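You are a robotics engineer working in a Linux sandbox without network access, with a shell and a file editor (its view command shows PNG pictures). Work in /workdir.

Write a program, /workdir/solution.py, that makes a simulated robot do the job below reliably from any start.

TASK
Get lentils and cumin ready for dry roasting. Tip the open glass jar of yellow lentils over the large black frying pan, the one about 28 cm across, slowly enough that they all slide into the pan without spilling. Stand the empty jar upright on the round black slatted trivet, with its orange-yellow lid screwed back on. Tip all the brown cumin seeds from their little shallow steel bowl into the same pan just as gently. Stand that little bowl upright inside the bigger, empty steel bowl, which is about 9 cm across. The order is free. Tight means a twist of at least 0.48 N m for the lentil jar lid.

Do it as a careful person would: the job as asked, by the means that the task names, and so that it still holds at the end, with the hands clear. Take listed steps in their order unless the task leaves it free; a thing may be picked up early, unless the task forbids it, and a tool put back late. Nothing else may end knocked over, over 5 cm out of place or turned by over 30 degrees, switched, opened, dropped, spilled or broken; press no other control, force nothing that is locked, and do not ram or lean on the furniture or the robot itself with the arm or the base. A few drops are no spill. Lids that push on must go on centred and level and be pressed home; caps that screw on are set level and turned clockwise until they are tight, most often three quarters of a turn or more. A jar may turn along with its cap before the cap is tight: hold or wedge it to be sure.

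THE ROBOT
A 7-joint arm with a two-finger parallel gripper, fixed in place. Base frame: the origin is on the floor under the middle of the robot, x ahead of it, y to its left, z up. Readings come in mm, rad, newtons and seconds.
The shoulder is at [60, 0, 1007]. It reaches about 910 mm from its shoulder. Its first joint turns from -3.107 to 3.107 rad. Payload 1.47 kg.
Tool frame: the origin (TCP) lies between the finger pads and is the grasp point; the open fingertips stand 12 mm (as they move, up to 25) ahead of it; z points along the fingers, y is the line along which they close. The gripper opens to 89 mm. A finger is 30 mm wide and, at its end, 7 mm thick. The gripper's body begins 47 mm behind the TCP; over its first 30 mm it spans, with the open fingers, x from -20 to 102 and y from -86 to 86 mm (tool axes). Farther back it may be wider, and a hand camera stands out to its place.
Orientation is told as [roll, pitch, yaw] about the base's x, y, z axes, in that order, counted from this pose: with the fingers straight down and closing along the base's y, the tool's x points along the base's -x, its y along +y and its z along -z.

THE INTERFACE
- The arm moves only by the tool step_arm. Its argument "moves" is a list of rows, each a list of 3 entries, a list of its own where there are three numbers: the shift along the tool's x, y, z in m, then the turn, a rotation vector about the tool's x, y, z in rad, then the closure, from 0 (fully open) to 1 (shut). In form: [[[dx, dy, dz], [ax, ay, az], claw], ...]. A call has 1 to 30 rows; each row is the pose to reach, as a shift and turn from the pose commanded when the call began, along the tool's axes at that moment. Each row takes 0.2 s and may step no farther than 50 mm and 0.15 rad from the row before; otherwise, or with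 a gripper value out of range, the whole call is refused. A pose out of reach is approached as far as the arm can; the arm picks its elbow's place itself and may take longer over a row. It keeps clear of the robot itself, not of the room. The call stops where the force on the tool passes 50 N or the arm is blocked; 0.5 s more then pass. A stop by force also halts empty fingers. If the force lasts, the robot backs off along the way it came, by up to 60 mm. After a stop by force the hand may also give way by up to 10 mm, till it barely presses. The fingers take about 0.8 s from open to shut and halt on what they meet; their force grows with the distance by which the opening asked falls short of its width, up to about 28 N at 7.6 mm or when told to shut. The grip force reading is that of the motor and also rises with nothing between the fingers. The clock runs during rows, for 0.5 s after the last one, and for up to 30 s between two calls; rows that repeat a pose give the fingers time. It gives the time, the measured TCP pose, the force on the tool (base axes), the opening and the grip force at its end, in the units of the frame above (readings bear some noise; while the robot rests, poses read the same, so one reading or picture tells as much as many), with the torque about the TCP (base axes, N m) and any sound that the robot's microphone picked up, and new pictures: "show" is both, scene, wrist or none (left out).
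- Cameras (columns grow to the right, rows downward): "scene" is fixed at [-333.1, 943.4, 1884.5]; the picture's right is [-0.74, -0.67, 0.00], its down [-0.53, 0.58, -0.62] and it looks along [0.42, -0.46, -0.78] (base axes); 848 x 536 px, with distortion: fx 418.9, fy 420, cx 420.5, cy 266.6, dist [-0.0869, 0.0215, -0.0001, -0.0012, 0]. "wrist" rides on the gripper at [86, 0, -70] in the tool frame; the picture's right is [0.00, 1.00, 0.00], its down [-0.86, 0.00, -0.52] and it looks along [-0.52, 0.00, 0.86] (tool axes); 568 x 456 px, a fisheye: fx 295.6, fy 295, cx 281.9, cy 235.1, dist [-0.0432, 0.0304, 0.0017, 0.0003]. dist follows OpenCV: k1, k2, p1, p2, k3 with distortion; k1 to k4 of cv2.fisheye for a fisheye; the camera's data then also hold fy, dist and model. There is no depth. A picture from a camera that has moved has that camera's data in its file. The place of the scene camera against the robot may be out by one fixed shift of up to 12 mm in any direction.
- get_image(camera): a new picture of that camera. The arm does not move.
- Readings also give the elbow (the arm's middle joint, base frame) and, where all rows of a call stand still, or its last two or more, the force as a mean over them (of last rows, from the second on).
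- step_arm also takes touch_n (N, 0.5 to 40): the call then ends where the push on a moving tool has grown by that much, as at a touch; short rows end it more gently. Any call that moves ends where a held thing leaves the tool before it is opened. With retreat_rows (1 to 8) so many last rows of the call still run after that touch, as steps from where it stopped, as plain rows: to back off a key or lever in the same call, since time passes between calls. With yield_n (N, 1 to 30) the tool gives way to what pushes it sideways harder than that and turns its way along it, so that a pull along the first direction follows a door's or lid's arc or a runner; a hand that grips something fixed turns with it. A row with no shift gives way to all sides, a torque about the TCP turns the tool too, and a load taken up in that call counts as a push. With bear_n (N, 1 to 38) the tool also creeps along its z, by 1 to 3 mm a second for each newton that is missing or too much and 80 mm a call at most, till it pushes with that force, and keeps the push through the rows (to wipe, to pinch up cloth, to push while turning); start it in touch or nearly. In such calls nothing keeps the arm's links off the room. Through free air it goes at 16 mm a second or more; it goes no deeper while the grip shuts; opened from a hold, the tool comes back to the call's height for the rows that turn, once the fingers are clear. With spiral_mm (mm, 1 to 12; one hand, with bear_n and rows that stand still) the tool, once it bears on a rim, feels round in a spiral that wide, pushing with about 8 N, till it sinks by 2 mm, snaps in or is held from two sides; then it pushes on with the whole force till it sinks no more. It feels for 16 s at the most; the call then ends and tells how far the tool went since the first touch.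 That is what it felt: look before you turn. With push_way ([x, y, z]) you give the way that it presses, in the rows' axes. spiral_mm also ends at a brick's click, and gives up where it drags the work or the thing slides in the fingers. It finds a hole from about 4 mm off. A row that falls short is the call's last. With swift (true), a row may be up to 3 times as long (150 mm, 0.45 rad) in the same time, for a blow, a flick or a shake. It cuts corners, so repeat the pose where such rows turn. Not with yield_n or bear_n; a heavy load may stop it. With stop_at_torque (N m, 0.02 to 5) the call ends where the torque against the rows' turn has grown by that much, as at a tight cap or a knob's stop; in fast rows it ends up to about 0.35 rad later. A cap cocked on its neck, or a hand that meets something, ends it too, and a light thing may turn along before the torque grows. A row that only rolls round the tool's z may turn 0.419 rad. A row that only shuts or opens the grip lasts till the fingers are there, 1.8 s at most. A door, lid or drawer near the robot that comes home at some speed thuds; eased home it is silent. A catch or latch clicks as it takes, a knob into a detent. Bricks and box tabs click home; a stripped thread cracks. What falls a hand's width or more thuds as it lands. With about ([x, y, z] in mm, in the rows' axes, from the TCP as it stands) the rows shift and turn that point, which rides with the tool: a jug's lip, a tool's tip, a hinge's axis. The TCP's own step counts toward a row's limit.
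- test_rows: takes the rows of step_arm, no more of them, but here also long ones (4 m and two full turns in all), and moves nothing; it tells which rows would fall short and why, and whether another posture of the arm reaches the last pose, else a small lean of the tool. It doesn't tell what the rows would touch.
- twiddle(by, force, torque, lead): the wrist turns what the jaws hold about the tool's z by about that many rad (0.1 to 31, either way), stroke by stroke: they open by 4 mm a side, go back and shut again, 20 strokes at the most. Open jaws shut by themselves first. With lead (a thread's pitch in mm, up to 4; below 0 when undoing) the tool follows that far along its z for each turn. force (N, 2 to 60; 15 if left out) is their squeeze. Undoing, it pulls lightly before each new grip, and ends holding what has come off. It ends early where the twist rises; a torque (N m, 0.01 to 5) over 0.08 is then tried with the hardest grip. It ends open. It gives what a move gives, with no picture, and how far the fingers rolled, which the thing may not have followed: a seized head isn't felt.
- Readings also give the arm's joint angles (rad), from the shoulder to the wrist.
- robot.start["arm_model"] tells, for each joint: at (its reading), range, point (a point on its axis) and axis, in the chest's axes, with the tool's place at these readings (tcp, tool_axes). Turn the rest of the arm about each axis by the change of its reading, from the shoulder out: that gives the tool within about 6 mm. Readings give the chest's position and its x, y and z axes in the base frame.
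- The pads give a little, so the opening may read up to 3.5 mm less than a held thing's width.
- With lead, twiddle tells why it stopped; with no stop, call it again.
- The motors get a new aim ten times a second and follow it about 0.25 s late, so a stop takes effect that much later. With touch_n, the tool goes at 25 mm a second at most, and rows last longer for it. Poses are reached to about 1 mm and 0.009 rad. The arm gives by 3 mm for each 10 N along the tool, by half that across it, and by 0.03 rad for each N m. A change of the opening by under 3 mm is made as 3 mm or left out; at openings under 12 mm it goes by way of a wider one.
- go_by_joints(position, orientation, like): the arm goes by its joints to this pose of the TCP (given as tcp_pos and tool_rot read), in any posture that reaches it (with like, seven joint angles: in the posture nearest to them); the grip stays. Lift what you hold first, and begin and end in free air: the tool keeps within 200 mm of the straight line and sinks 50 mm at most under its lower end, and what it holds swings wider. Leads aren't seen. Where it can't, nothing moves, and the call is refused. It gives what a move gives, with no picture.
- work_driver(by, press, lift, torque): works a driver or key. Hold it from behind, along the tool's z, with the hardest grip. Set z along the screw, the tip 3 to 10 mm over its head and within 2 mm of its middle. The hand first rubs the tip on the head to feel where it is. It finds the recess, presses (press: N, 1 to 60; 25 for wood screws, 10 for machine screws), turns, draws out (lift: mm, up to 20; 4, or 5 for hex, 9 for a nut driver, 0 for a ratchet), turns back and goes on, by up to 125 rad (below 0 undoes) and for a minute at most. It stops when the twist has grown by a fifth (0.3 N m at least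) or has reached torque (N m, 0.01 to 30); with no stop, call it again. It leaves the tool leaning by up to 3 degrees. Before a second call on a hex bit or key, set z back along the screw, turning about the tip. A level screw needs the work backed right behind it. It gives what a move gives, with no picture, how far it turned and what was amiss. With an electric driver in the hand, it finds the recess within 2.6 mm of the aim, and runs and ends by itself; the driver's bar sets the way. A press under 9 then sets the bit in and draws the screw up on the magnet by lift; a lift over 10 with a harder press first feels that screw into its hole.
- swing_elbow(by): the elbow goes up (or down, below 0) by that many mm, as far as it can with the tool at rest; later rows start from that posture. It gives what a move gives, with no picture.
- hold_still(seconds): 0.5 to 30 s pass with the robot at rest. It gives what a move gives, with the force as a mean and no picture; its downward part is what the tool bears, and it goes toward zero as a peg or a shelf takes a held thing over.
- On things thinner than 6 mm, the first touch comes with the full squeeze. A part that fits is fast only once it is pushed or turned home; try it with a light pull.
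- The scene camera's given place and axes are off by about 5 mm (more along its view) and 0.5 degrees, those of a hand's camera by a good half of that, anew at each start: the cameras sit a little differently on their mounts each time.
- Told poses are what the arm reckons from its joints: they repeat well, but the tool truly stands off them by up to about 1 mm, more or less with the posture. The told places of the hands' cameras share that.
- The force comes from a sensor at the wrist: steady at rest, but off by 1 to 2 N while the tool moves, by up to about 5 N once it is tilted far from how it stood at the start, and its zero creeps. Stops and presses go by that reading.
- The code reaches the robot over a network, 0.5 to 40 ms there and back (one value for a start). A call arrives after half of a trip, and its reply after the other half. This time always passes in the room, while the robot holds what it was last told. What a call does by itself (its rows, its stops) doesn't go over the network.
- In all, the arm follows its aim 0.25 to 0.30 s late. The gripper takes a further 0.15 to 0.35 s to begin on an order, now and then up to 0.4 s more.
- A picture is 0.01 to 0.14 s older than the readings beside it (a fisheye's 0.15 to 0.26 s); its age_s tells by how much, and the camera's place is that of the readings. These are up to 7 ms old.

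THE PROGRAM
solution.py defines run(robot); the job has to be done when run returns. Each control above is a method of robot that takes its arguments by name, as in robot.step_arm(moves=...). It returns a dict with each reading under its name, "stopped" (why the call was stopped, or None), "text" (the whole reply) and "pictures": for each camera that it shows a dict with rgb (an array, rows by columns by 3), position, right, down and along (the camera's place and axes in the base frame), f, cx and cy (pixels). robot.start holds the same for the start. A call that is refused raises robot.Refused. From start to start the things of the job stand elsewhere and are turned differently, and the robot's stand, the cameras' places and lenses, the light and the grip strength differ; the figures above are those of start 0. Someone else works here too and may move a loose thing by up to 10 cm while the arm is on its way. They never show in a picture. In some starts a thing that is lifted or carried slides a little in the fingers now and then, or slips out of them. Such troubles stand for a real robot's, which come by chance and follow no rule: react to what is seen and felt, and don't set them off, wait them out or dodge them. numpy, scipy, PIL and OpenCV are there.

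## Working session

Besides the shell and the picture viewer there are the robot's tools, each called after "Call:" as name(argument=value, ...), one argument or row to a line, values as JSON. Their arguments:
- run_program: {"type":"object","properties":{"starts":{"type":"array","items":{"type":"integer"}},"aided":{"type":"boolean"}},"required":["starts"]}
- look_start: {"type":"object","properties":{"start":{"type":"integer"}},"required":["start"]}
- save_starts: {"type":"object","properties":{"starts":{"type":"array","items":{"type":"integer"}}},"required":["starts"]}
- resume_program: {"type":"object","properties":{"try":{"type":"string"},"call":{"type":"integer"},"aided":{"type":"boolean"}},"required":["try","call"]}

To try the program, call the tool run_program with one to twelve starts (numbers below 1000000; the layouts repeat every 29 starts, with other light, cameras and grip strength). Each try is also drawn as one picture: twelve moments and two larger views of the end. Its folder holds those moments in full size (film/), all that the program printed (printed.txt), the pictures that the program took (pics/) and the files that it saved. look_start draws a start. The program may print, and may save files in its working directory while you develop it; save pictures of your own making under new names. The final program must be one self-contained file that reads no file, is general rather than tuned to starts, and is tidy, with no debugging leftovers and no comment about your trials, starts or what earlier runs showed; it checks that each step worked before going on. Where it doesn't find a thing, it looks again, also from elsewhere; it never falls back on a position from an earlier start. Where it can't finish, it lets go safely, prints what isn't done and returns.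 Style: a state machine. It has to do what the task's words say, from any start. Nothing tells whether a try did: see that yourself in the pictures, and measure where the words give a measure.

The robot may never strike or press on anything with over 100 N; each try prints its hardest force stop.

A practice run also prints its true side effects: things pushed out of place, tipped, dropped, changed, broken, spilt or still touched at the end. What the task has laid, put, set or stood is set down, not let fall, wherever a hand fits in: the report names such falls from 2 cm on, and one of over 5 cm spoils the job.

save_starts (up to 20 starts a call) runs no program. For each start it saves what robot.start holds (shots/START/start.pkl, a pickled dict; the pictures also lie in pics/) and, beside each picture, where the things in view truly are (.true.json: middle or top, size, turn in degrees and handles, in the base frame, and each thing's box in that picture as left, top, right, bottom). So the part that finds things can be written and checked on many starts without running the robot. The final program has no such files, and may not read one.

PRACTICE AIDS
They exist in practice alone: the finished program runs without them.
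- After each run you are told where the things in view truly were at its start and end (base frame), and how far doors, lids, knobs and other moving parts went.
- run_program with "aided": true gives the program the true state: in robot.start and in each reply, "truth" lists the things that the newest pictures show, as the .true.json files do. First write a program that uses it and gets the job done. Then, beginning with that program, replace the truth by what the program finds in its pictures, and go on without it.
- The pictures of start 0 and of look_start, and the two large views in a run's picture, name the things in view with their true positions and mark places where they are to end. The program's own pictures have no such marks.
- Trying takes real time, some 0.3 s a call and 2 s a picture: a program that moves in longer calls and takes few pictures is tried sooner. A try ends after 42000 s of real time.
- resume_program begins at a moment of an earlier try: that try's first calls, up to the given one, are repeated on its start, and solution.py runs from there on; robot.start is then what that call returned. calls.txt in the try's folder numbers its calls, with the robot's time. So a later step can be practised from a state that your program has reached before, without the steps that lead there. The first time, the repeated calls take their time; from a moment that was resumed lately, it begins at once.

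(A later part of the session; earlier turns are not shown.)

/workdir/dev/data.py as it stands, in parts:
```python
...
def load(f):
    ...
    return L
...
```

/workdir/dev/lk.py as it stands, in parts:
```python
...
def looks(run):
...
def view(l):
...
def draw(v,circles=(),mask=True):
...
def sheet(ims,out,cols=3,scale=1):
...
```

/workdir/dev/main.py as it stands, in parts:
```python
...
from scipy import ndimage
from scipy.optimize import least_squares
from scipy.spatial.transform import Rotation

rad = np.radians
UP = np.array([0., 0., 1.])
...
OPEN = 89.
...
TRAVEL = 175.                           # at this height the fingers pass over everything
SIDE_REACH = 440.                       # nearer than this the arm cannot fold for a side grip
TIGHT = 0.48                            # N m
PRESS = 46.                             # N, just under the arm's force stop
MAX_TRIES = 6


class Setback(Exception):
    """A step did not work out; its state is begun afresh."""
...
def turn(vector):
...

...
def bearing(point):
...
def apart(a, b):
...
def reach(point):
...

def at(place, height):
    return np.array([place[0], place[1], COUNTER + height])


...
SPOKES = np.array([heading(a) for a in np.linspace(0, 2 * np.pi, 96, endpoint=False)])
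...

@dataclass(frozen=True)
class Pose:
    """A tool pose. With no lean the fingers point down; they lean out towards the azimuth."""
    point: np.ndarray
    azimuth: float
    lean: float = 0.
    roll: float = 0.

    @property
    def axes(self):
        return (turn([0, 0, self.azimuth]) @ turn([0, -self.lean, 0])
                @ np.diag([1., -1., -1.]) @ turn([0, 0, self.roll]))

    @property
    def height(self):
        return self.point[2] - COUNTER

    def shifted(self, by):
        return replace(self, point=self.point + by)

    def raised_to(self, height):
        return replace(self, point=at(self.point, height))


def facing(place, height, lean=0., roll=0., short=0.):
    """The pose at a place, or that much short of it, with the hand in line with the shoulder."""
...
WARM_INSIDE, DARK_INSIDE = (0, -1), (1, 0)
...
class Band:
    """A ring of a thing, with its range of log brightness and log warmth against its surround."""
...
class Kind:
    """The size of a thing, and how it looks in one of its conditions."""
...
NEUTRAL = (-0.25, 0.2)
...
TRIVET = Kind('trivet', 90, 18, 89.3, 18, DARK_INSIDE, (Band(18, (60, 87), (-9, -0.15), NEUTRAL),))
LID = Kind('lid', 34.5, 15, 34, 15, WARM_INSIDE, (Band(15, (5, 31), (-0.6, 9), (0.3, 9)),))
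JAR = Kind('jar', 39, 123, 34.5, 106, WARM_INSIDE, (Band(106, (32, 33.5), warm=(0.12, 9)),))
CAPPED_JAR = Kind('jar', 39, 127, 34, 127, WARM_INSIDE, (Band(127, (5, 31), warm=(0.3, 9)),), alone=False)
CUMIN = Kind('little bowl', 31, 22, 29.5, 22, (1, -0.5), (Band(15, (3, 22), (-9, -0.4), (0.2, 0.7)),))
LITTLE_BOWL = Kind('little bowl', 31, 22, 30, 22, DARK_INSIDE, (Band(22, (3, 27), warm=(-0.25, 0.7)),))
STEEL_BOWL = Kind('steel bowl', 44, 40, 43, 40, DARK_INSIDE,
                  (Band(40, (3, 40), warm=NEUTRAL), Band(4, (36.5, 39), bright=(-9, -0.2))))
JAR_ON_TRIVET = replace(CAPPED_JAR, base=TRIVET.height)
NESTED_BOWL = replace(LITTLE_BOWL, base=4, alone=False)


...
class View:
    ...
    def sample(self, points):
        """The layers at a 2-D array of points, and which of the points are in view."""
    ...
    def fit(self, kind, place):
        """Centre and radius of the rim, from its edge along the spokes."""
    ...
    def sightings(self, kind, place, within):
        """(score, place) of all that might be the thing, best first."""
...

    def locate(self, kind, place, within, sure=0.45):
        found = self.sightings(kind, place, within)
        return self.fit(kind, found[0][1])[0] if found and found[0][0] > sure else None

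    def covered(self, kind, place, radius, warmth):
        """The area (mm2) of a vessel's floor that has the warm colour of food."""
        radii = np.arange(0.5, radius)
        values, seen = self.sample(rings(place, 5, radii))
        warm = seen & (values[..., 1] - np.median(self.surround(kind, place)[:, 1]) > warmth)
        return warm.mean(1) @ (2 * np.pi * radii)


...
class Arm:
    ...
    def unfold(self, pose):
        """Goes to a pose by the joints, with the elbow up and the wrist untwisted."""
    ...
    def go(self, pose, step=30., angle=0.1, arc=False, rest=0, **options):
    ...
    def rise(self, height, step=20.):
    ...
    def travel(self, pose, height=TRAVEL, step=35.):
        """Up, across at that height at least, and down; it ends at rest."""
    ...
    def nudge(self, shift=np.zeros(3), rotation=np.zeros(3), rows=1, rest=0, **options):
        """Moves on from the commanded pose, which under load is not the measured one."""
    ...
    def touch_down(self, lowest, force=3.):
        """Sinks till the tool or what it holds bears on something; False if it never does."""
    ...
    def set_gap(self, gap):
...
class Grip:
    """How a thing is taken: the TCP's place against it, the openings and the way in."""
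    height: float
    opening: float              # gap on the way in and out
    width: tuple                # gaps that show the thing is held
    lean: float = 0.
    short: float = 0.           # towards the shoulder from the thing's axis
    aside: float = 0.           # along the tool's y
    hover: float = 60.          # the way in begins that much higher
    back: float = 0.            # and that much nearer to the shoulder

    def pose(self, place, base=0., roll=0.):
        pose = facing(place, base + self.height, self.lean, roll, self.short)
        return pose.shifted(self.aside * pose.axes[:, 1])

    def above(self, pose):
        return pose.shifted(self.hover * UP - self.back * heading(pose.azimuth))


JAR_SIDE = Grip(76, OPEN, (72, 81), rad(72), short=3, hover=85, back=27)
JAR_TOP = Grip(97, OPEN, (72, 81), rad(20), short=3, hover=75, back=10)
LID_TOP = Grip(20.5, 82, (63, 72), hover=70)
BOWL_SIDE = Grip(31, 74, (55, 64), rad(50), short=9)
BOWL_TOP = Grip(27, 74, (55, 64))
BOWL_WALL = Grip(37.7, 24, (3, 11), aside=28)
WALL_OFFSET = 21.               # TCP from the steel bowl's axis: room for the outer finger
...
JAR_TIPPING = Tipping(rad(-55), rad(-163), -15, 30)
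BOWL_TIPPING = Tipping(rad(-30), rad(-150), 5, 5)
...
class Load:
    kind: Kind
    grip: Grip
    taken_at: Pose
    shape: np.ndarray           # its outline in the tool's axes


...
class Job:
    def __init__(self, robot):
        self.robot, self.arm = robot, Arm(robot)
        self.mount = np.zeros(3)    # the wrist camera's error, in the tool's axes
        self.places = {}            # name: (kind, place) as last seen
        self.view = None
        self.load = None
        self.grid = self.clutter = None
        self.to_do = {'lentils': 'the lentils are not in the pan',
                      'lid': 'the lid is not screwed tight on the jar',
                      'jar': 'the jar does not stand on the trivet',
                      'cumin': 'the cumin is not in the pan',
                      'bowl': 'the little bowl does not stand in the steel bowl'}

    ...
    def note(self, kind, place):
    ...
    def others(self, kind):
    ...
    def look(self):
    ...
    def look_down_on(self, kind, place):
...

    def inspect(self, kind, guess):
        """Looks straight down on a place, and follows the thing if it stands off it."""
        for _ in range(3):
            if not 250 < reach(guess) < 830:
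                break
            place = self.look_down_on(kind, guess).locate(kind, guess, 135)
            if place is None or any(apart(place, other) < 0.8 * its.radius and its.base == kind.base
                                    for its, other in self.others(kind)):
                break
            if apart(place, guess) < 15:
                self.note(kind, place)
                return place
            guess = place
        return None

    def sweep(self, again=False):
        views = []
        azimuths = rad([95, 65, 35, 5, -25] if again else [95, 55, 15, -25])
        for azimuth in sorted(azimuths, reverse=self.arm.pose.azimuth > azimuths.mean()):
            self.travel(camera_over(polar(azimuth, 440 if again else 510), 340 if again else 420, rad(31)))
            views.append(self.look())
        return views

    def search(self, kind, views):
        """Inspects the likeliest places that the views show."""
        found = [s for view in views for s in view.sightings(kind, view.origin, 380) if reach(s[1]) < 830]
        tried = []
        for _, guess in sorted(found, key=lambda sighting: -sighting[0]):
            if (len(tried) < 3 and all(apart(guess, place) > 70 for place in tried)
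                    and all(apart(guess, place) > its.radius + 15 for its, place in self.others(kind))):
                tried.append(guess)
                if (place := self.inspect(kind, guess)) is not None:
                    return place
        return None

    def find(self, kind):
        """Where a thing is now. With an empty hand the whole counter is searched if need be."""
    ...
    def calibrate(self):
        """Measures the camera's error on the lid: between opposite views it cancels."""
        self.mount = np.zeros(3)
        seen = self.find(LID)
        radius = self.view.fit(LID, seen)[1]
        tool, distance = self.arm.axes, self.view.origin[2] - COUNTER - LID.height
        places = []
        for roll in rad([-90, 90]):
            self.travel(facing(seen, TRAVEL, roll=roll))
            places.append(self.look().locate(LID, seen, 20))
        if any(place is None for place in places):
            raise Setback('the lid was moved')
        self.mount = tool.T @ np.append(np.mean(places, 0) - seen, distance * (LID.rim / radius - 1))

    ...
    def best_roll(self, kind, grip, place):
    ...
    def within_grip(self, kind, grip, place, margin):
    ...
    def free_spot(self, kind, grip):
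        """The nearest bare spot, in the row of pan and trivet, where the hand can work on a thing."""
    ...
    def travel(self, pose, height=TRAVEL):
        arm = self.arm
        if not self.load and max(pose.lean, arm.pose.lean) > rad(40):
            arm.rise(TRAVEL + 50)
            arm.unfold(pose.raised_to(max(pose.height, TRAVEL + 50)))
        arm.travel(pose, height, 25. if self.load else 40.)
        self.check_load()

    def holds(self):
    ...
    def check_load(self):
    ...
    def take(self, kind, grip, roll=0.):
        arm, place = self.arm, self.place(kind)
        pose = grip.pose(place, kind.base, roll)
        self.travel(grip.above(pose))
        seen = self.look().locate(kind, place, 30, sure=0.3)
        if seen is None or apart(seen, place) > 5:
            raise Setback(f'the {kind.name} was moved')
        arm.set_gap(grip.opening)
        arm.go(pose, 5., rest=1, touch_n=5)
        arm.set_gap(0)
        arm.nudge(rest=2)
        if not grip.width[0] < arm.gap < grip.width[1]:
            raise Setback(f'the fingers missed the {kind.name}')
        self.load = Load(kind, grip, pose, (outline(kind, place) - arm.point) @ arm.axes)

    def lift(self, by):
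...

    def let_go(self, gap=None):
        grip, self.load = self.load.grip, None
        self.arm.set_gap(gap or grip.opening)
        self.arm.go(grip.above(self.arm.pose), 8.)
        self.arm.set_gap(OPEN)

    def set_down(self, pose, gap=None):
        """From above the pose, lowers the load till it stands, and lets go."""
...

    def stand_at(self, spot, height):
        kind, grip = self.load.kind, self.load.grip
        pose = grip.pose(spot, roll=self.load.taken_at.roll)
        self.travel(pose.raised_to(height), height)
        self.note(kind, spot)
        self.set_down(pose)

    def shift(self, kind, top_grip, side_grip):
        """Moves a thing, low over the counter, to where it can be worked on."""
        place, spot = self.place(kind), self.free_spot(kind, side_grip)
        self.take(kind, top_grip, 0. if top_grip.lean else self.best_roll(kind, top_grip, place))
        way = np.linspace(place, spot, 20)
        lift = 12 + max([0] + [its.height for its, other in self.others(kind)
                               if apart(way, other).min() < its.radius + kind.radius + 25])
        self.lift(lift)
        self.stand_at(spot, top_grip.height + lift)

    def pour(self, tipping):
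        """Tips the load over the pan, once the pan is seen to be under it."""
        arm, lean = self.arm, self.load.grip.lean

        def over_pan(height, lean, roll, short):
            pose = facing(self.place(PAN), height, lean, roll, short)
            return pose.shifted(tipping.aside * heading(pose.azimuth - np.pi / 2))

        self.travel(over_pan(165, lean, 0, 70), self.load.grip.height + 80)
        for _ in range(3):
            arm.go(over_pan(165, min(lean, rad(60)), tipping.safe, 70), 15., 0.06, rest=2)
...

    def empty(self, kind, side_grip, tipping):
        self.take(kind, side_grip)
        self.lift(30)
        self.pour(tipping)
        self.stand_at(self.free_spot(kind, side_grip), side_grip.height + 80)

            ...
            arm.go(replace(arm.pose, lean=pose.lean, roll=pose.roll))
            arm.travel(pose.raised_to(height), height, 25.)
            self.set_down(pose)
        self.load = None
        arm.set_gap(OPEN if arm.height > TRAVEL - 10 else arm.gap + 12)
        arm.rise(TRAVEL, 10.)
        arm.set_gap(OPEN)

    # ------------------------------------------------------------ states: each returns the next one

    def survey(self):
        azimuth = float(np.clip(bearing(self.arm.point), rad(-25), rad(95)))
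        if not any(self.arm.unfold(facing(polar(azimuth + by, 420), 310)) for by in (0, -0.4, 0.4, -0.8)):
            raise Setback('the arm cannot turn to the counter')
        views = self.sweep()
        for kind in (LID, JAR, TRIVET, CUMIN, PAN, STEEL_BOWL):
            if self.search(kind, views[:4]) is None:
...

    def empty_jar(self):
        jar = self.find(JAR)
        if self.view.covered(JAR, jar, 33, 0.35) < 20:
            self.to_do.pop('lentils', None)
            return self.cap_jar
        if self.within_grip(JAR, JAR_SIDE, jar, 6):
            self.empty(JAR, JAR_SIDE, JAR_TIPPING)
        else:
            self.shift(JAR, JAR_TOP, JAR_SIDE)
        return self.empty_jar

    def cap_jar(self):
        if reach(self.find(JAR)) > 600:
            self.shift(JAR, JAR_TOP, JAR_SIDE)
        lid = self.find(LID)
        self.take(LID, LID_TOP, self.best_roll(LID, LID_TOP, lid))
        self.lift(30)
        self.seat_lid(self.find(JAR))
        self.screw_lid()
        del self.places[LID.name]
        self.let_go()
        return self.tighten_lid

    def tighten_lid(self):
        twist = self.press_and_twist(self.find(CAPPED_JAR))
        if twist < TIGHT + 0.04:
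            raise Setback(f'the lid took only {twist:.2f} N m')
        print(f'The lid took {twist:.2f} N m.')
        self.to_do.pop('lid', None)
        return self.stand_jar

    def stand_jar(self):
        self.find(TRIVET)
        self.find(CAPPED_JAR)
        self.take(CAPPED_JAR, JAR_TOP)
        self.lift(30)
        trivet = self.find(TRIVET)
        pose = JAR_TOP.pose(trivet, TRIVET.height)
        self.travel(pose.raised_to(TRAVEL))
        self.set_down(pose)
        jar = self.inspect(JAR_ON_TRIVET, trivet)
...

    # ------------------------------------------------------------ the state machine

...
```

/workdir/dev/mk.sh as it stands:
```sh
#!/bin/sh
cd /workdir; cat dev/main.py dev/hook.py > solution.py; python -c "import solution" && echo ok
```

```bash
cd /workdir; cp dev/main.py dev/main_v1.py; cat > /tmp/p.py <<'EOF'
import re
s=open('/workdir/dev/main.py').read()
def rep(a,b,n=1):
    global s
    assert s.count(a)==n,(s.count(a),a)
    s=s.replace(a,b)
def cut(a,b,new):
    global s
    i=s.index(a); j=s.index(b,i)
    s=s[:i]+new+s[j:]
rep("from scipy.optimize import least_squares\nfrom scipy.spatial.transform import Rotation\n","from scipy.optimize import least_squares, minimize\nfrom scipy.spatial.transform import Rotation\nfrom scipy.special import expit\n")
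rep("""TIGHT = 0.48                            # N m
PRESS = 46.                             # N, just under the arm's force stop
""","""TIGHT = 0.48                            # N m
TWIST = 0.62                            # N m, the most that the lid is given
PRESS = 47.                             # N, just under the arm's force stop
""")
rep("""def at(place, height):""","""def within_reach(point):
    return 250 < reach(point) < 840 and rad(-60) < bearing(point) < rad(106)


def at(place, height):""")
rep("""LITTLE_BOWL = Kind('little bowl', 31, 22, 30, 22, DARK_INSIDE, (Band(22, (3, 27), warm=(-0.25, 0.7)),))
""","""LITTLE_BOWL = Kind('little bowl', 31, 22, 30, 22, DARK_INSIDE,
                   (Band(22, (25, 28.5), (-9, -0.3), NEUTRAL), Band(22, (31.5, 34), (-0.2, 9))))
""")
rep("""NESTED_BOWL = replace(LITTLE_BOWL, base=4, alone=False)
""","""NESTED_BOWL = replace(LITTLE_BOWL, bands=(), alone=False, base=4)
""")
cut("    def locate(self, kind, place, within, sure=0.45):","    def covered(",'''    def locate(self, kind, place, within, sure=0.45, possible=lambda place: True):
        found = [centre for score, centre in self.sightings(kind, place, within) if score > sure and possible(centre)]
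        return self.fit(kind, found[0])[0] if found else None

    def held_lid(self, tcp, tool):
        """From its outline: the lid's middle along the tool's x and z, and its tilt times its radius."""
        def misfit(guess, width):
            middle, axes = tcp + tool @ [guess[0], 0, guess[1]], tool @ turn([0, guess[2] / LID.rim, 0])
            near = SPOKES @ axes.T @ (self.origin - middle) > LID.rim
            radii = LID.rim + width * np.linspace(-1, 1, 6)
            points = radii[:, None, None] * SPOKES + np.outer(near - 0.5, UP) * LID.height
            warmth = self.sample(middle + points @ axes.T)[0][..., 1]
            return -np.clip(warmth[:3] - warmth[3:], -0.3, 1).mean()

        best = np.array([0, LID_AHEAD, 0])
        for width in (8, 4, 1.5):
            simplex = best + np.eye(4, 3) * width / 2
            best = minimize(misfit, best, width, 'Nelder-Mead', options=dict(initial_simplex=simplex, xatol=0.05)).x
        return best

''')
rep("""    @property
    def force(self):""","""    @property
    def twisted(self):
        \"\"\"Whether the elbow has wandered to the side.\"\"\"
        return abs(self.reply['joint angles'][2]) > 1.

    @property
    def force(self):""")
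rep("""    aside: float = 0.           # along the tool's y
""","")
rep("""    back: float = 0.            # and that much nearer to the shoulder
""","""    back: float = 0.            # and that much nearer to the shoulder
    holding: float = 0.         # gap that is asked for to hold the thing
""")
rep("""        pose = facing(place, base + self.height, self.lean, roll, self.short)
        return pose.shifted(self.aside * pose.axes[:, 1])
""","""        return facing(place, base + self.height, self.lean, roll, self.short)
""")
cut("BOWL_WALL = ","\n\n@dataclass(frozen=True)\nclass Tipping","""BOWL_INSIDE = Grip(35, 13, (36, 44), holding=40)    # fingers spread in it leave room for the steel bowl
LID_AHEAD = LID_TOP.height - LID.height / 2         # from the TCP to the held lid's middle
LID_ON_NECK = 135.5             # heights of the TCP: holding the lid where its thread begins,
LID_ON_RIM = 144.               # holding it on the jar's rim,
PALM_ON_LID = 80.               # and with the palm on the screwed-down lid
""")
rep("""        self.grid = self.clutter = None
""","""        self.grid = self.clutter = None
        self.tipped = []            # names of the vessels, once for each tipping
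""")
cut("    def inspect(self, kind, guess):","    def sweep(",'''    def vacant(self, kind, place):
        """Whether the thing could stand there, for all that is known of the others."""
        return all(apart(place, other) > its.radius + kind.radius - 15
                   for its, other in self.others(kind) if its.base == kind.base)

    def inspect(self, kind, guess):
        """Looks straight down on a place, and follows the thing if it stands off it."""
        for _ in range(3):
            if guess is None or not within_reach(guess):
                break
            place = self.look_down_on(kind, guess).locate(kind, guess, 135, possible=lambda p: self.vacant(kind, p))
            if place is not None and apart(place, guess) < 15:
                self.note(kind, place)
                return place
            guess = place
        return None

    def still_at(self, kind, place, tolerance):
        """Looks from where the hand is whether a thing stands where it is expected."""
        seen = self.look().locate(replace(kind, alone=False), place, tolerance + 5, sure=0.3)
        return seen is not None and apart(seen, place) < tolerance

''')
cut("        found = [s for view in views for s in view.sightings","                tried.append(guess)",'''        found = [sighting for view in views for sighting in view.sightings(kind, view.origin, 380)]
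        tried = []
        for _, guess in sorted(found, key=lambda sighting: -sighting[0]):
            if (len(tried) < 3 and within_reach(guess) and self.vacant(kind, guess)
                    and all(apart(guess, place) > 70 for place in tried)):
''')
rep("""        if any(place is None for place in places):
            raise Setback('the lid was moved')
""","""        if any(place is None for place in places) or apart(np.mean(places, 0), seen) > 8:
            raise Setback('the lid was moved')
""")
rep("""        if not self.load and max(pose.lean, arm.pose.lean) > rad(40):
            arm.rise(TRAVEL + 50)
            arm.unfold(pose.raised_to(max(pose.height, TRAVEL + 50)))
        arm.travel(pose, height, 25. if self.load else 40.)
""","""        if not self.load and (arm.twisted or max(pose.lean, arm.pose.lean) > rad(40)):
            arm.rise(TRAVEL + 50)
            arm.unfold(pose.raised_to(max(pose.height, TRAVEL + 50)))
        arm.rise(height)
        self.check_load()
        arm.travel(pose, height, 25. if self.load else 40.)
""")
cut("        seen = self.look().locate(kind, place, 30, sure=0.3)","        arm.nudge(rest=2)\n        if not grip.width",'''        arm.set_gap(grip.opening)
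        if not self.still_at(kind, place, 5):
            raise Setback(f'the {kind.name} was moved')
        arm.go(pose, 5., rest=1, touch_n=5)
        arm.set_gap(grip.holding)
''')
cut("    def let_go(self, gap=None):","    def stand_at(",'''    def let_go(self):
        grip, self.load = self.load.grip, None
        self.arm.set_gap(grip.opening)
        self.arm.go(grip.above(self.arm.pose), 8.)
        self.arm.set_gap(OPEN)

    def lower(self, pose):
        """From above the pose, lowers the load till it stands."""
        arm = self.arm
        arm.go(pose.raised_to(min(arm.pose.height, pose.height + 20)), 15.)
        touched = arm.touch_down(pose.height - 8)
        self.check_load()
        if not touched:
            raise Setback(f'the {self.load.kind.name} found nothing to stand on')

''')
rep("""        self.note(kind, spot)
        self.set_down(pose)
""","""        self.note(kind, spot)
        self.lower(pose)
        self.let_go()

    def stand_on(self, support, kind, tolerance):
        \"\"\"Stands the load on another thing, which is looked at again before the fingers let go.\"\"\"
        grip = self.load.grip
        for _ in range(3):
            place = self.find(support)
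            pose = grip.pose(place, kind.base)
            self.travel(pose.raised_to(grip.height + support.height + 20))
            if self.still_at(support, place, tolerance):
                self.lower(pose)
                if abs(self.arm.height - pose.height) < 10 and self.still_at(support, place, tolerance):
                    self.note(kind, place)
                    return self.let_go()
        raise Setback(f'the {support.name} is not under the {kind.name}')

    def stands_on(self, support, kind, tolerance):
        \"\"\"Looks whether a thing that was stood on another is there.\"\"\"
        noted, place = self.places[kind.name]
        return noted is kind and self.inspect(kind, place) is not None and self.still_at(support, self.place(kind), tolerance)
""")
cut("    def empty(self, kind, side_grip, tipping):","    # ------------------------------------------------------------ states",'''    def empty(self, kind, emptied, side_grip, tipping):
        self.take(kind, side_grip)
        self.lift(30)
        self.pour(tipping)
        self.tipped.append(kind.name)
        self.load.kind = emptied
        self.note(emptied, self.place(kind))
        self.stand_at(self.free_spot(kind, side_grip), side_grip.height + 80)

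    def seat_lid(self):
        """Lowers the held lid onto the neck and returns where that is.

        Where the lid lands on the rim instead, the torque shows on which side the neck lies.
        """
        arm = self.arm
        as_taken = self.look().held_lid(arm.point, arm.axes)
        self.lift(30)
        jar, ticks = self.find(JAR), np.arange(-10, 10.1, 0.25)
        spots = jar + np.dstack(np.meshgrid(ticks, ticks)).reshape(-1, 2)
        belief = (1 + apart(spots, jar) ** 2 / 6) ** -3
        for _ in range(14):
            aim = belief @ spots / belief.sum()
            self.travel(facing(aim, TRAVEL))
            slide = self.look().held_lid(arm.point, arm.axes) - as_taken
            slide *= np.linalg.norm(slide) > 2
            middle = np.array([slide[0], 0, LID_AHEAD + slide[1]])
            pose = facing(aim, LID_ON_NECK - LID_AHEAD, lean=-slide[2] / LID.rim)
            pose = pose.shifted(-pose.axes @ middle)
            arm.go(pose.shifted((LID_ON_RIM - LID_ON_NECK + 6) * UP), 10., rest=2)
            free_torque = arm.torque
            if not arm.touch_down(pose.height - 5, 4.):
                raise Setback('the lid did not meet the jar')
            self.check_load()
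            landed = (arm.point + arm.axes @ middle)[:2]
            if arm.height < pose.height + 3.5:
                return landed
            arm.nudge(-2 * UP, rest=2)
            towards = np.cross(UP, arm.torque - free_torque)[:2]
            beyond = (spots - landed) @ towards / (np.linalg.norm(towards) + 1e-6) - 1
            belief *= 0.003 + expit(beyond / (0.2 + 0.1 * apart(spots, landed)))
        raise Setback('the lid does not go onto the neck')

    def screw_lid(self, neck):
        """Takes the seated lid anew and turns it clockwise, as long as it stays down."""
        arm = self.arm
        arm.set_gap(LID_TOP.opening)
        arm.go(facing(neck, LID_ON_NECK, roll=rad(-150)), angle=0.13, rest=2)
        arm.set_gap(0)
        for _ in range(5):
            if self.holds() and arm.height < LID_ON_NECK + 1.5:
                arm.nudge(rotation=-rad(60) * UP, rows=12, bear_n=12)
        arm.nudge(4 * UP, rows=2)

    def bear_down(self, free_torque):
        """Brings the push of the palm to PRESS, straight down and even."""
        arm = self.arm
        for _ in range(14):
            force, torque = arm.force - PRESS * UP, arm.torque - free_torque
            if np.all(np.abs(force) < [2, 2, 0.9]) and np.abs(torque[:2]).max() < 0.15:
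                break
            arm.nudge(np.clip(force * [0.25, 0.25, 0.6], -9, 5), torque * [0.02, 0.02, 0], rest=1)

    def press_and_twist(self, jar):
        """Twists the lid with the palm, pressing so that the counter holds the jar. Returns the twist."""
        arm, twist = self.arm, 0.
        self.travel(facing(jar, TRAVEL, roll=rad(-120)))
        if not self.still_at(CAPPED_JAR, jar, 4):
            raise Setback('the jar was moved')
        arm.go(arm.pose.raised_to(PALM_ON_LID + 12), 5., rest=3, touch_n=4)
        free_torque = arm.torque
        if not arm.touch_down(PALM_ON_LID - 5, 4.) or arm.height > PALM_ON_LID + 5:
            raise Setback('the lid does not sit on the jar')
        for _ in range(10):
            self.bear_down(free_torque)
            before = arm.torque[2] - free_torque[2]
            arm.nudge(rotation=-rad(18) * UP, rows=24, stop_at_torque=max(TWIST - before, 0.05))
            twist = max(twist, TWIST if 'torque' in (arm.reply['stopped'] or '') else arm.torque[2] - free_torque[2])
            if twist > TIGHT + 0.08:
                break
        home = arm.height < PALM_ON_LID + 2
        arm.nudge(45 * UP, rows=6)
        if not home:
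            raise Setback('the lid is not all the way down')
        return twist

    def put_back(self):
        arm, pose = self.arm, self.load.taken_at
        height = arm.pose.height if apart(arm.point, pose.point) < 20 else max(TRAVEL, arm.pose.height)
        arm.rise(height)
        arm.go(replace(arm.pose, lean=pose.lean, roll=pose.roll))
        arm.travel(pose.raised_to(height), height, 25.)
        self.note(self.load.kind, self.load.taken_from)
        self.lower(pose)

    def recover(self):
        """Leaves the hand empty and clear; a load is set down, if possible where it was taken."""
        arm = self.arm
        if self.holds():
            try:
                self.put_back()
            except Setback:
                if self.holds():
                    arm.touch_down(self.load.grip.height - 8)
        arm.set_gap(self.load.grip.opening if self.load else arm.gap + 10)
        self.load = None
        arm.rise(TRAVEL, 10.)
        arm.set_gap(OPEN)

''')
rep("""    taken_at: Pose
""","""    taken_from: np.ndarray
    taken_at: Pose
""")
rep("Load(kind, grip, pose,","Load(kind, grip, place, pose,")
cut("    def empty_jar(self):","    # ------------------------------------------------------------ the state machine",'''    def empty_jar(self):
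        jar = self.find(JAR)
        if self.view.covered(JAR, jar, 33, 0.35) < 20 and JAR.name in self.tipped:
            self.to_do.pop('lentils', None)
            return self.cap_jar
        if self.tipped.count(JAR.name) >= 3:
            return self.cap_jar
        if self.within_grip(JAR, JAR_SIDE, jar, 6):
            self.empty(JAR, JAR, JAR_SIDE, JAR_TIPPING)
        else:
            self.shift(JAR, JAR_TOP, JAR_SIDE)
        return self.empty_jar

    def cap_jar(self):
        if reach(self.find(JAR)) > 600:
            self.shift(JAR, JAR_TOP, JAR_SIDE)
        lid = self.find(LID)
        self.take(LID, LID_TOP, self.best_roll(LID, LID_TOP, lid))
        neck = self.seat_lid()
        del self.places[LID.name]
        self.note(CAPPED_JAR, neck)
        try:
            self.screw_lid(neck)
            self.let_go()
        except Setback:
            self.load = None
            self.recover()
        return self.tighten_lid

    def tighten_lid(self):
        twist = self.press_and_twist(self.find(CAPPED_JAR))
        if twist < TIGHT + 0.03:
            raise Setback(f'the lid took only {twist:.2f} N m')
        print(f'The lid took {twist:.2f} N m.')
        self.to_do.pop('lid', None)
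        return self.stand_jar

    def stand_jar(self):
        if self.stands_on(TRIVET, JAR_ON_TRIVET, 45):
            self.to_do.pop('jar', None)
            return self.empty_bowl
        self.find(TRIVET)
        self.find(CAPPED_JAR)
        self.take(CAPPED_JAR, JAR_TOP)
        self.lift(30)
        self.stand_on(TRIVET, JAR_ON_TRIVET, 15)
        return self.stand_jar

    def empty_bowl(self):
        kind = self.places[CUMIN.name][0]
        bowl = self.find(kind)
        if kind is LITTLE_BOWL and self.view.covered(kind, bowl, 22, 0.25) < 15:
            self.to_do.pop('cumin', None)
            return self.nest_bowl
        if self.tipped.count(kind.name) >= 3:
            return self.nest_bowl
        if self.within_grip(kind, BOWL_SIDE, bowl, 5):
            self.empty(kind, LITTLE_BOWL, BOWL_SIDE, BOWL_TIPPING)
        else:
            self.shift(kind, BOWL_TOP, BOWL_SIDE)
        return self.empty_bowl

    def nest_bowl(self):
        if self.stands_on(STEEL_BOWL, NESTED_BOWL, 12):
            self.to_do.pop('bowl', None)
            return None
        self.find(STEEL_BOWL)
        bowl = self.find(LITTLE_BOWL)
        self.take(LITTLE_BOWL, BOWL_INSIDE)
        self.lift(30)
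        if not self.still_at(replace(NESTED_BOWL, base=30), bowl, 6):
            raise Setback('the little bowl does not hang on the fingers')
        self.stand_on(STEEL_BOWL, NESTED_BOWL, 6)
        return self.nest_bowl

''')
open('/workdir/dev/main.py','w').write(s)
EOF
python /tmp/p.py && dev/mk.sh
```

```text
ok
```

Call:
run_program(
  starts=[1,3,4,5,6,7],
  aided=true,
)

```text
start 1: the program ran to its end; ended at 598 s after 348 calls; force stops 0; side effects: none; picture: runs/035_start1/film.png
truly, at the start (base frame, mm): lentil jar middle [405.0, -38.0, 976.0], turned -168.0 degrees; frying pan middle [500.0, 588.0, 958.0], turned 90.0 degrees; trivet middle [507.0, -329.0, 924.0], turned 40.0 degrees; cumin bowl middle [512.0, -30.0, 926.0], turned -145.0 degrees; steel serving bowl middle [457.0, 210.0, 935.0], turned 105.0 degrees; lentil jar lid middle [470.0, 100.0, 922.0], turned -90.0 degrees
truly, at the end (base frame, mm): lentil jar middle [507.0, -327.0, 994.0], turned 108.0 degrees; frying pan middle [500.0, 588.0, 958.0], turned 90.0 degrees; trivet middle [507.0, -329.0, 924.0], turned 40.0 degrees; cumin bowl middle [615.0, 50.0, 926.0], turned -130.0 degrees; steel serving bowl middle [457.0, 210.0, 935.0], turned 105.0 degrees; measuring teaspoon middle [720.0, 78.0, 917.0], turned -152.0 degrees; quarter teaspoon middle [710.0, 129.0, 916.0], turned -158.0 degrees; ground coriander cup middle [761.0, -54.0, 937.0], turned -90.0 degrees; garam masala cup middle [718.0, -101.0, 937.0], turned -90.0 degrees; spare spice cup middle [780.0, -115.0, 937.0], turned -90.0 degrees; round spice box middle [780.0, -115.0, 943.0], turned -90.0 degrees; peppercorns cup middle [823.0, -68.0, 937.0], turned -90.0 degrees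; dried chilli middle [676.0, 268.0, 922.0], turned -76.0 degrees; salt cup middle [736.0, -162.0, 937.0], turned -90.0 degrees; dried chilli middle [728.0, 259.0, 922.0], turned 28.0 degrees; chilli plate middle [710.0, 285.0, 923.0], turned -90.0 degrees
truly, parts that move: top right drawer unit pan drawer slides from 0 (shut) to 475 (open) mm: 0 at the start, 0 to 0 on the way, 0 at the end; front right knob turns from 0 (shut) to 180 (open) degrees: 0 at the start, 0 to 0 on the way, 0 at the end; front right coil turns from 0 (shut) to 100 (open) degrees: -0 at the start, -0 to -0 on the way, -0 at the end; back right knob turns from 0 (shut) to 180 (open) degrees: 0 at the start, 0 to 0 on the way, 0 at the end; back left knob turns from 0 (shut) to 180 (open) degrees: 0 at the start, 0 to 0 on the way, 0 at the end
The lid took 0.62 N m.
empty_bowl: the arm did not get there: stopped in row 25: the held thing left the tool; the commanded pose is now the measured one
nest_bowl: the little bowl does not hang on the fingers
nest_bowl: the little bowl does not hang on the fingers
nest_bowl: the little bowl does not hang on the fingers
nest_bowl: the little bowl does not hang on the fingers
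nest_bowl: the little bowl does not hang on the fingers
nest_bowl: the little bowl does not hang on the fingers
Not done: the little bowl does not stand in the steel bowl.

start 3: the program ran to its end; ended at 517 s after 293 calls; force stops 0; side effects: none; picture: runs/035_start3/film.png
truly, at the start (base frame, mm): lentil jar middle [377.0, 359.0, 976.0], turned -60.0 degrees; frying pan middle [-62.0, 698.0, 958.0], turned 135.0 degrees; trivet middle [597.0, 99.0, 924.0], turned -107.0 degrees; cumin bowl middle [228.0, 534.0, 926.0], turned 49.0 degrees; steel serving bowl middle [120.0, 419.0, 935.0], turned 73.0 degrees; lentil jar lid middle [261.0, 332.0, 922.0], turned -45.0 degrees
truly, at the end (base frame, mm): lentil jar middle [597.0, 98.0, 994.0], turned -154.0 degrees; frying pan middle [-62.0, 698.0, 958.0], turned 135.0 degrees; trivet middle [597.0, 99.0, 924.0], turned -107.0 degrees; cumin bowl middle [216.0, 527.0, 926.0], turned 58.0 degrees; steel serving bowl middle [120.0, 419.0, 935.0], turned 73.0 degrees; dried chilli middle [288.0, 597.0, 922.0], turned -31.0 degrees; chilli plate middle [300.0, 633.0, 923.0], turned -45.0 degrees; dried chilli middle [278.0, 663.0, 922.0], turned 35.0 degrees; dried chilli middle [331.0, 627.0, 922.0], turned 73.0 degrees; dried chilli middle [300.0, 646.0, 923.0], turned -149.0 degrees; quarter teaspoon middle [411.0, 523.0, 916.0], turned -113.0 degrees; measuring teaspoon middle [453.0, 494.0, 917.0], turned -107.0 degrees; hing pot middle [438.0, 686.0, 943.0], turned -37.0 degrees; hing pot lid middle [483.0, 658.0, 921.0], turned -45.0 degrees; measuring tablespoon middle [328.0, 865.0, 927.0], turned 22.0 degrees
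truly, parts that move: top right drawer unit pan drawer slides from 0 (shut) to 475 (open) mm: 0 at the start, 0 to 0 on the way, 0 at the end; front right knob turns from 0 (shut) to 180 (open) degrees: 0 at the start, 0 to 0 on the way, 0 at the end; front right coil turns from 0 (shut) to 100 (open) degrees: -0 at the start, -0 to -0 on the way, -0 at the end; back right knob turns from 0 (shut) to 180 (open) degrees: 0 at the start, 0 to 0 on the way, 0 at the end; back left knob turns from 0 (shut) to 180 (open) degrees: 0 at the start, 0 to 0 on the way, 0 at the end
The lid took 0.62 N m.
nest_bowl: the little bowl does not hang on the fingers
nest_bowl: the little bowl does not hang on the fingers
nest_bowl: the little bowl was moved
nest_bowl: the little bowl was moved
nest_bowl: the little bowl does not hang on the fingers
nest_bowl: the little bowl does not hang on the fingers
Not done: the little bowl does not stand in the steel bowl.

start 4: the program ran to its end; ended at 584 s after 339 calls; force stops 0; side effects: none; picture: runs/035_start4/film.png
truly, at the start (base frame, mm): lentil jar middle [412.0, 263.0, 976.0], turned -49.0 degrees; frying pan middle [-27.0, 734.0, 958.0], turned 135.0 degrees; trivet middle [570.0, 164.0, 924.0], turned -125.0 degrees; cumin bowl middle [350.0, 453.0, 926.0], turned -154.0 degrees; steel serving bowl middle [175.0, 437.0, 935.0], turned 74.0 degrees; lentil jar lid middle [297.0, 368.0, 922.0], turned -45.0 degrees
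truly, at the end (base frame, mm): lentil jar middle [570.0, 165.0, 994.0], turned -115.0 degrees; frying pan middle [-27.0, 734.0, 958.0], turned 135.0 degrees; trivet middle [570.0, 164.0, 924.0], turned -125.0 degrees; cumin bowl middle [334.0, 426.0, 926.0], turned -168.0 degrees; steel serving bowl middle [175.0, 437.0, 935.0], turned 74.0 degrees; quarter teaspoon middle [446.0, 558.0, 916.0], turned -113.0 degrees; measuring teaspoon middle [489.0, 529.0, 917.0], turned -107.0 degrees; dried chilli middle [324.0, 632.0, 922.0], turned -31.0 degrees; dried chilli middle [367.0, 662.0, 922.0], turned 73.0 degrees; chilli plate middle [336.0, 668.0, 923.0], turned -45.0 degrees; lentil jar lid middle [570.0, 165.0, 1052.0], turned -95.0 degrees; dried chilli middle [335.0, 681.0, 923.0], turned -149.0 degrees; ground coriander cup middle [611.0, 465.0, 937.0], turned -45.0 degrees; garam masala cup middle [614.0, 401.0, 937.0], turned -45.0 degrees; dried chilli middle [314.0, 699.0, 922.0], turned 35.0 degrees; hing pot middle [473.0, 721.0, 943.0], turned -37.0 degrees
truly, parts that move: top right drawer unit pan drawer slides from 0 (shut) to 475 (open) mm: 0 at the start, 0 to 0 on the way, 0 at the end; front right knob turns from 0 (shut) to 180 (open) degrees: 0 at the start, 0 to 0 on the way, 0 at the end; front right coil turns from 0 (shut) to 100 (open) degrees: -0 at the start, -0 to -0 on the way, -0 at the end; back right knob turns from 0 (shut) to 180 (open) degrees: 0 at the start, 0 to 0 on the way, 0 at the end; back left knob turns from 0 (shut) to 180 (open) degrees: 0 at the start, 0 to 0 on the way, 0 at the end
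The lid took 0.62 N m.
nest_bowl: the little bowl does not hang on the fingers
nest_bowl: the little bowl does not hang on the fingers
nest_bowl: the little bowl does not hang on the fingers
nest_bowl: the little bowl does not hang on the fingers
nest_bowl: the little bowl does not hang on the fingers
nest_bowl: the little bowl does not hang on the fingers
Not done: the little bowl does not stand in the steel bowl.

start 5: the program ran to its end; ended at 553 s after 315 calls; force stops 0; side effects: none; picture: runs/035_start5/film.png
truly, at the start (base frame, mm): lentil jar middle [470.0, 391.0, 976.0], turned 64.0 degrees; frying pan middle [9.0, 769.0, 958.0], turned 135.0 degrees; trivet middle [677.0, 132.0, 924.0], turned -107.0 degrees; cumin bowl middle [395.0, 474.0, 926.0], turned 96.0 degrees; steel serving bowl middle [291.0, 567.0, 935.0], turned 127.0 degrees
truly, at the end (base frame, mm): lentil jar middle [676.0, 133.0, 994.0], turned -21.0 degrees; frying pan middle [9.0, 769.0, 958.0], turned 135.0 degrees; trivet middle [677.0, 132.0, 924.0], turned -107.0 degrees; cumin bowl middle [387.0, 475.0, 926.0], turned 101.0 degrees; steel serving bowl middle [291.0, 567.0, 935.0], turned 127.0 degrees; quarter teaspoon middle [482.0, 594.0, 916.0], turned -113.0 degrees; measuring teaspoon middle [524.0, 565.0, 917.0], turned -107.0 degrees; dried chilli middle [359.0, 667.0, 922.0], turned -31.0 degrees; dried chilli middle [402.0, 698.0, 922.0], turned 73.0 degrees; chilli plate middle [371.0, 704.0, 923.0], turned -45.0 degrees; dried chilli middle [371.0, 716.0, 923.0], turned -149.0 degrees; ground coriander cup middle [647.0, 500.0, 937.0], turned -45.0 degrees; garam masala cup middle [649.0, 436.0, 937.0], turned -45.0 degrees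; dried chilli middle [349.0, 734.0, 922.0], turned 35.0 degrees; hing pot middle [509.0, 757.0, 943.0], turned -37.0 degrees; hing pot lid middle [554.0, 728.0, 921.0], turned -45.0 degrees
truly, parts that move: top right drawer unit pan drawer slides from 0 (shut) to 475 (open) mm: 0 at the start, 0 to 0 on the way, 0 at the end; front right knob turns from 0 (shut) to 180 (open) degrees: 0 at the start, 0 to 0 on the way, 0 at the end; front right coil turns from 0 (shut) to 100 (open) degrees: -0 at the start, -0 to -0 on the way, -0 at the end; back right knob turns from 0 (shut) to 180 (open) degrees: 0 at the start, 0 to 0 on the way, 0 at the end; back left knob turns from 0 (shut) to 180 (open) degrees: 0 at the start, 0 to 0 on the way, 0 at the end
The lid took 0.62 N m.
nest_bowl: the little bowl does not hang on the fingers
nest_bowl: the little bowl does not hang on the fingers
nest_bowl: the little bowl does not hang on the fingers
nest_bowl: the little bowl does not hang on the fingers
nest_bowl: the little bowl does not hang on the fingers
nest_bowl: the little bowl does not hang on the fingers
Not done: the little bowl does not stand in the steel bowl.

start 6: the program ran to its end; ended at 593 s after 341 calls; force stops 0; side effects: none; picture: runs/035_start6/film.png
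truly, at the start (base frame, mm): lentil jar middle [402.0, 274.0, 976.0], turned 153.0 degrees; frying pan middle [8.0, 769.0, 958.0], turned 135.0 degrees; trivet middle [677.0, 84.0, 924.0], turned 172.0 degrees; cumin bowl middle [398.0, 526.0, 926.0], turned -81.0 degrees; steel serving bowl middle [210.0, 504.0, 935.0], turned 94.0 degrees; lentil jar lid middle [332.0, 403.0, 922.0], turned -45.0 degrees; garam masala cup middle [649.0, 436.0, 937.0], turned -45.0 degrees
truly, at the end (base frame, mm): lentil jar middle [677.0, 84.0, 994.0], turned 61.0 degrees; frying pan middle [8.0, 769.0, 958.0], turned 135.0 degrees; trivet middle [677.0, 84.0, 924.0], turned 172.0 degrees; cumin bowl middle [336.0, 432.0, 926.0], turned -78.0 degrees; steel serving bowl middle [210.0, 504.0, 935.0], turned 94.0 degrees; quarter teaspoon middle [482.0, 594.0, 916.0], turned -113.0 degrees; measuring teaspoon middle [524.0, 565.0, 917.0], turned -107.0 degrees; dried chilli middle [359.0, 667.0, 922.0], turned -31.0 degrees; dried chilli middle [402.0, 698.0, 922.0], turned 73.0 degrees; chilli plate middle [371.0, 704.0, 923.0], turned -45.0 degrees; dried chilli middle [370.0, 716.0, 923.0], turned -149.0 degrees; dried chilli middle [349.0, 734.0, 922.0], turned 35.0 degrees; garam masala cup middle [649.0, 436.0, 937.0], turned -45.0 degrees; ground coriander cup middle [647.0, 500.0, 937.0], turned -45.0 degrees
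truly, parts that move: top right drawer unit pan drawer slides from 0 (shut) to 475 (open) mm: 0 at the start, 0 to 0 on the way, 0 at the end; front right knob turns from 0 (shut) to 180 (open) degrees: 0 at the start, 0 to 0 on the way, 0 at the end; front right coil turns from 0 (shut) to 100 (open) degrees: -0 at the start, -0 to -0 on the way, -0 at the end; back right knob turns from 0 (shut) to 180 (open) degrees: 0 at the start, 0 to 0 on the way, 0 at the end; back left knob turns from 0 (shut) to 180 (open) degrees: 0 at the start, 0 to 0 on the way, 0 at the end
The lid took 0.62 N m.
nest_bowl: the little bowl does not hang on the fingers
nest_bowl: the little bowl does not hang on the fingers
nest_bowl: the little bowl does not hang on the fingers
nest_bowl: the little bowl does not hang on the fingers
nest_bowl: the little bowl does not hang on the fingers
nest_bowl: the little bowl does not hang on the fingers
Not done: the little bowl does not stand in the steel bowl.

start 7: the program ran to its end; ended at 625 s after 370 calls; force stops 0; side effects: none; picture: runs/035_start7/film.png
truly, at the start (base frame, mm): lentil jar middle [423.0, -92.0, 976.0], turned 60.0 degrees; frying pan middle [500.0, 538.0, 958.0], turned 90.0 degrees; trivet middle [488.0, -381.0, 924.0], turned -138.0 degrees; cumin bowl middle [593.0, 90.0, 926.0], turned 97.0 degrees; steel serving bowl middle [495.0, 200.0, 935.0], turned -16.0 degrees; lentil jar lid middle [470.0, 50.0, 922.0], turned -90.0 degrees; quarter teaspoon middle [710.0, 79.0, 916.0], turned -158.0 degrees
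truly, at the end (base frame, mm): lentil jar middle [487.0, -380.0, 994.0], turned -7.0 degrees; frying pan middle [500.0, 538.0, 958.0], turned 90.0 degrees; trivet middle [488.0, -381.0, 924.0], turned -138.0 degrees; cumin bowl middle [562.0, 74.0, 926.0], turned 83.0 degrees; steel serving bowl middle [495.0, 200.0, 935.0], turned -16.0 degrees; quarter teaspoon middle [710.0, 79.0, 916.0], turned -158.0 degrees; measuring teaspoon middle [720.0, 28.0, 917.0], turned -152.0 degrees; dried chilli middle [676.0, 218.0, 922.0], turned -76.0 degrees; dried chilli middle [728.0, 209.0, 922.0], turned 28.0 degrees; chilli plate middle [710.0, 235.0, 923.0], turned -90.0 degrees; dried chilli middle [719.0, 244.0, 923.0], turned 166.0 degrees; dried chilli middle [716.0, 272.0, 922.0], turned -10.0 degrees; ground coriander cup middle [761.0, -104.0, 937.0], turned -90.0 degrees; garam masala cup middle [718.0, -151.0, 937.0], turned -90.0 degrees; hing pot middle [845.0, 175.0, 943.0], turned -82.0 degrees; hing pot lid middle [857.0, 123.0, 921.0], turned -90.0 degrees
truly, parts that move: top right drawer unit pan drawer slides from 0 (shut) to 475 (open) mm: 0 at the start, 0 to 0 on the way, 0 at the end; front right knob turns from 0 (shut) to 180 (open) degrees: 0 at the start, 0 to 0 on the way, 0 at the end; front right coil turns from 0 (shut) to 100 (open) degrees: -0 at the start, -0 to -0 on the way, -0 at the end; back right knob turns from 0 (shut) to 180 (open) degrees: 0 at the start, 0 to 0 on the way, 0 at the end; back left knob turns from 0 (shut) to 180 (open) degrees: 0 at the start, 0 to 0 on the way, 0 at the end
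empty_jar: the jar found nothing to stand on
empty_jar: the jar slipped out of the fingers
The lid took 0.62 N m.
nest_bowl: the little bowl does not hang on the fingers
nest_bowl: the little bowl does not hang on the fingers
nest_bowl: the little bowl does not hang on the fingers
nest_bowl: the little bowl does not hang on the fingers
nest_bowl: the little bowl does not hang on the fingers
nest_bowl: the little bowl does not hang on the fingers
Not done: the little bowl does not stand in the steel bowl.
```

```bash
cd /workdir; cat > /tmp/a.py <<'EOF'
import sys; sys.path.insert(0,'/workdir/dev')
from lk import *
from main import *
ims=[]
for s in (1,3,4,5,6,7):
    L=[l for l in looks(f'035_start{s}') if l['tag']=='nest_bowl/still_at/look']
    l=L[0]; v=view(l); T=l['truth']['cumin']; t=np.array(T['centre'][:2],float)
    print(s,T['centre'],T['tilt'],l['tcp'].round(),l['gap'])
    ims.append(draw(v,[(replace(NESTED_BOWL,base=30),l['tcp'][:2],(0,255,0))])[150:,100:470])
for s in (3,):
    for l in [l for l in looks(f'035_start{s}') if l['tag']=='nest_bowl/take/still_at/look'][1:3]:
        v=view(l); T=l['truth']['cumin']; t=np.array(T['centre'][:2],float)
        print(l['n'],t,l['places']['little bowl'],[(round(float(a),2),b.round()) for a,b in v.sightings(replace(LITTLE_BOWL,alone=False),t,15)])
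        ims.append(draw(v,[(LITTLE_BOWL,l['places']['little bowl'],(0,255,0))])[150:,100:470])
sheet(ims,'a.png',4,1)
EOF
python /tmp/a.py
```

```text
1 [531.0, 74.0, 957.0] 1 [532.  74. 980.] 40.4
3 [216.0, 529.0, 957.0] 0 [215. 528. 980.] 39.5
4 [341.0, 437.0, 956.0] 0 [342. 437. 980.] 39.7
5 [389.0, 476.0, 957.0] 1 [389. 475. 980.] 40.0
6 [368.0, 487.0, 957.0] 1 [368. 486. 980.] 40.5
7 [567.0, 74.0, 956.0] 0 [567.  74. 979.] 39.6
210 [216. 529.] [215.44695002 526.3537945 ] [(0.67, array([217., 530.])), (0.38, array([224., 541.])), (0.2, array([215., 527.])), (0.15, array([221., 528.])), (0.13, array([222., 535.])), (0.03, array([211., 540.]))]
232 [217. 528.] [217.1241572 525.6672918] [(0.31, array([217., 525.])), (0.27, array([225., 540.])), (0.14, array([223., 526.])), (0.13, array([222., 532.]))]
```

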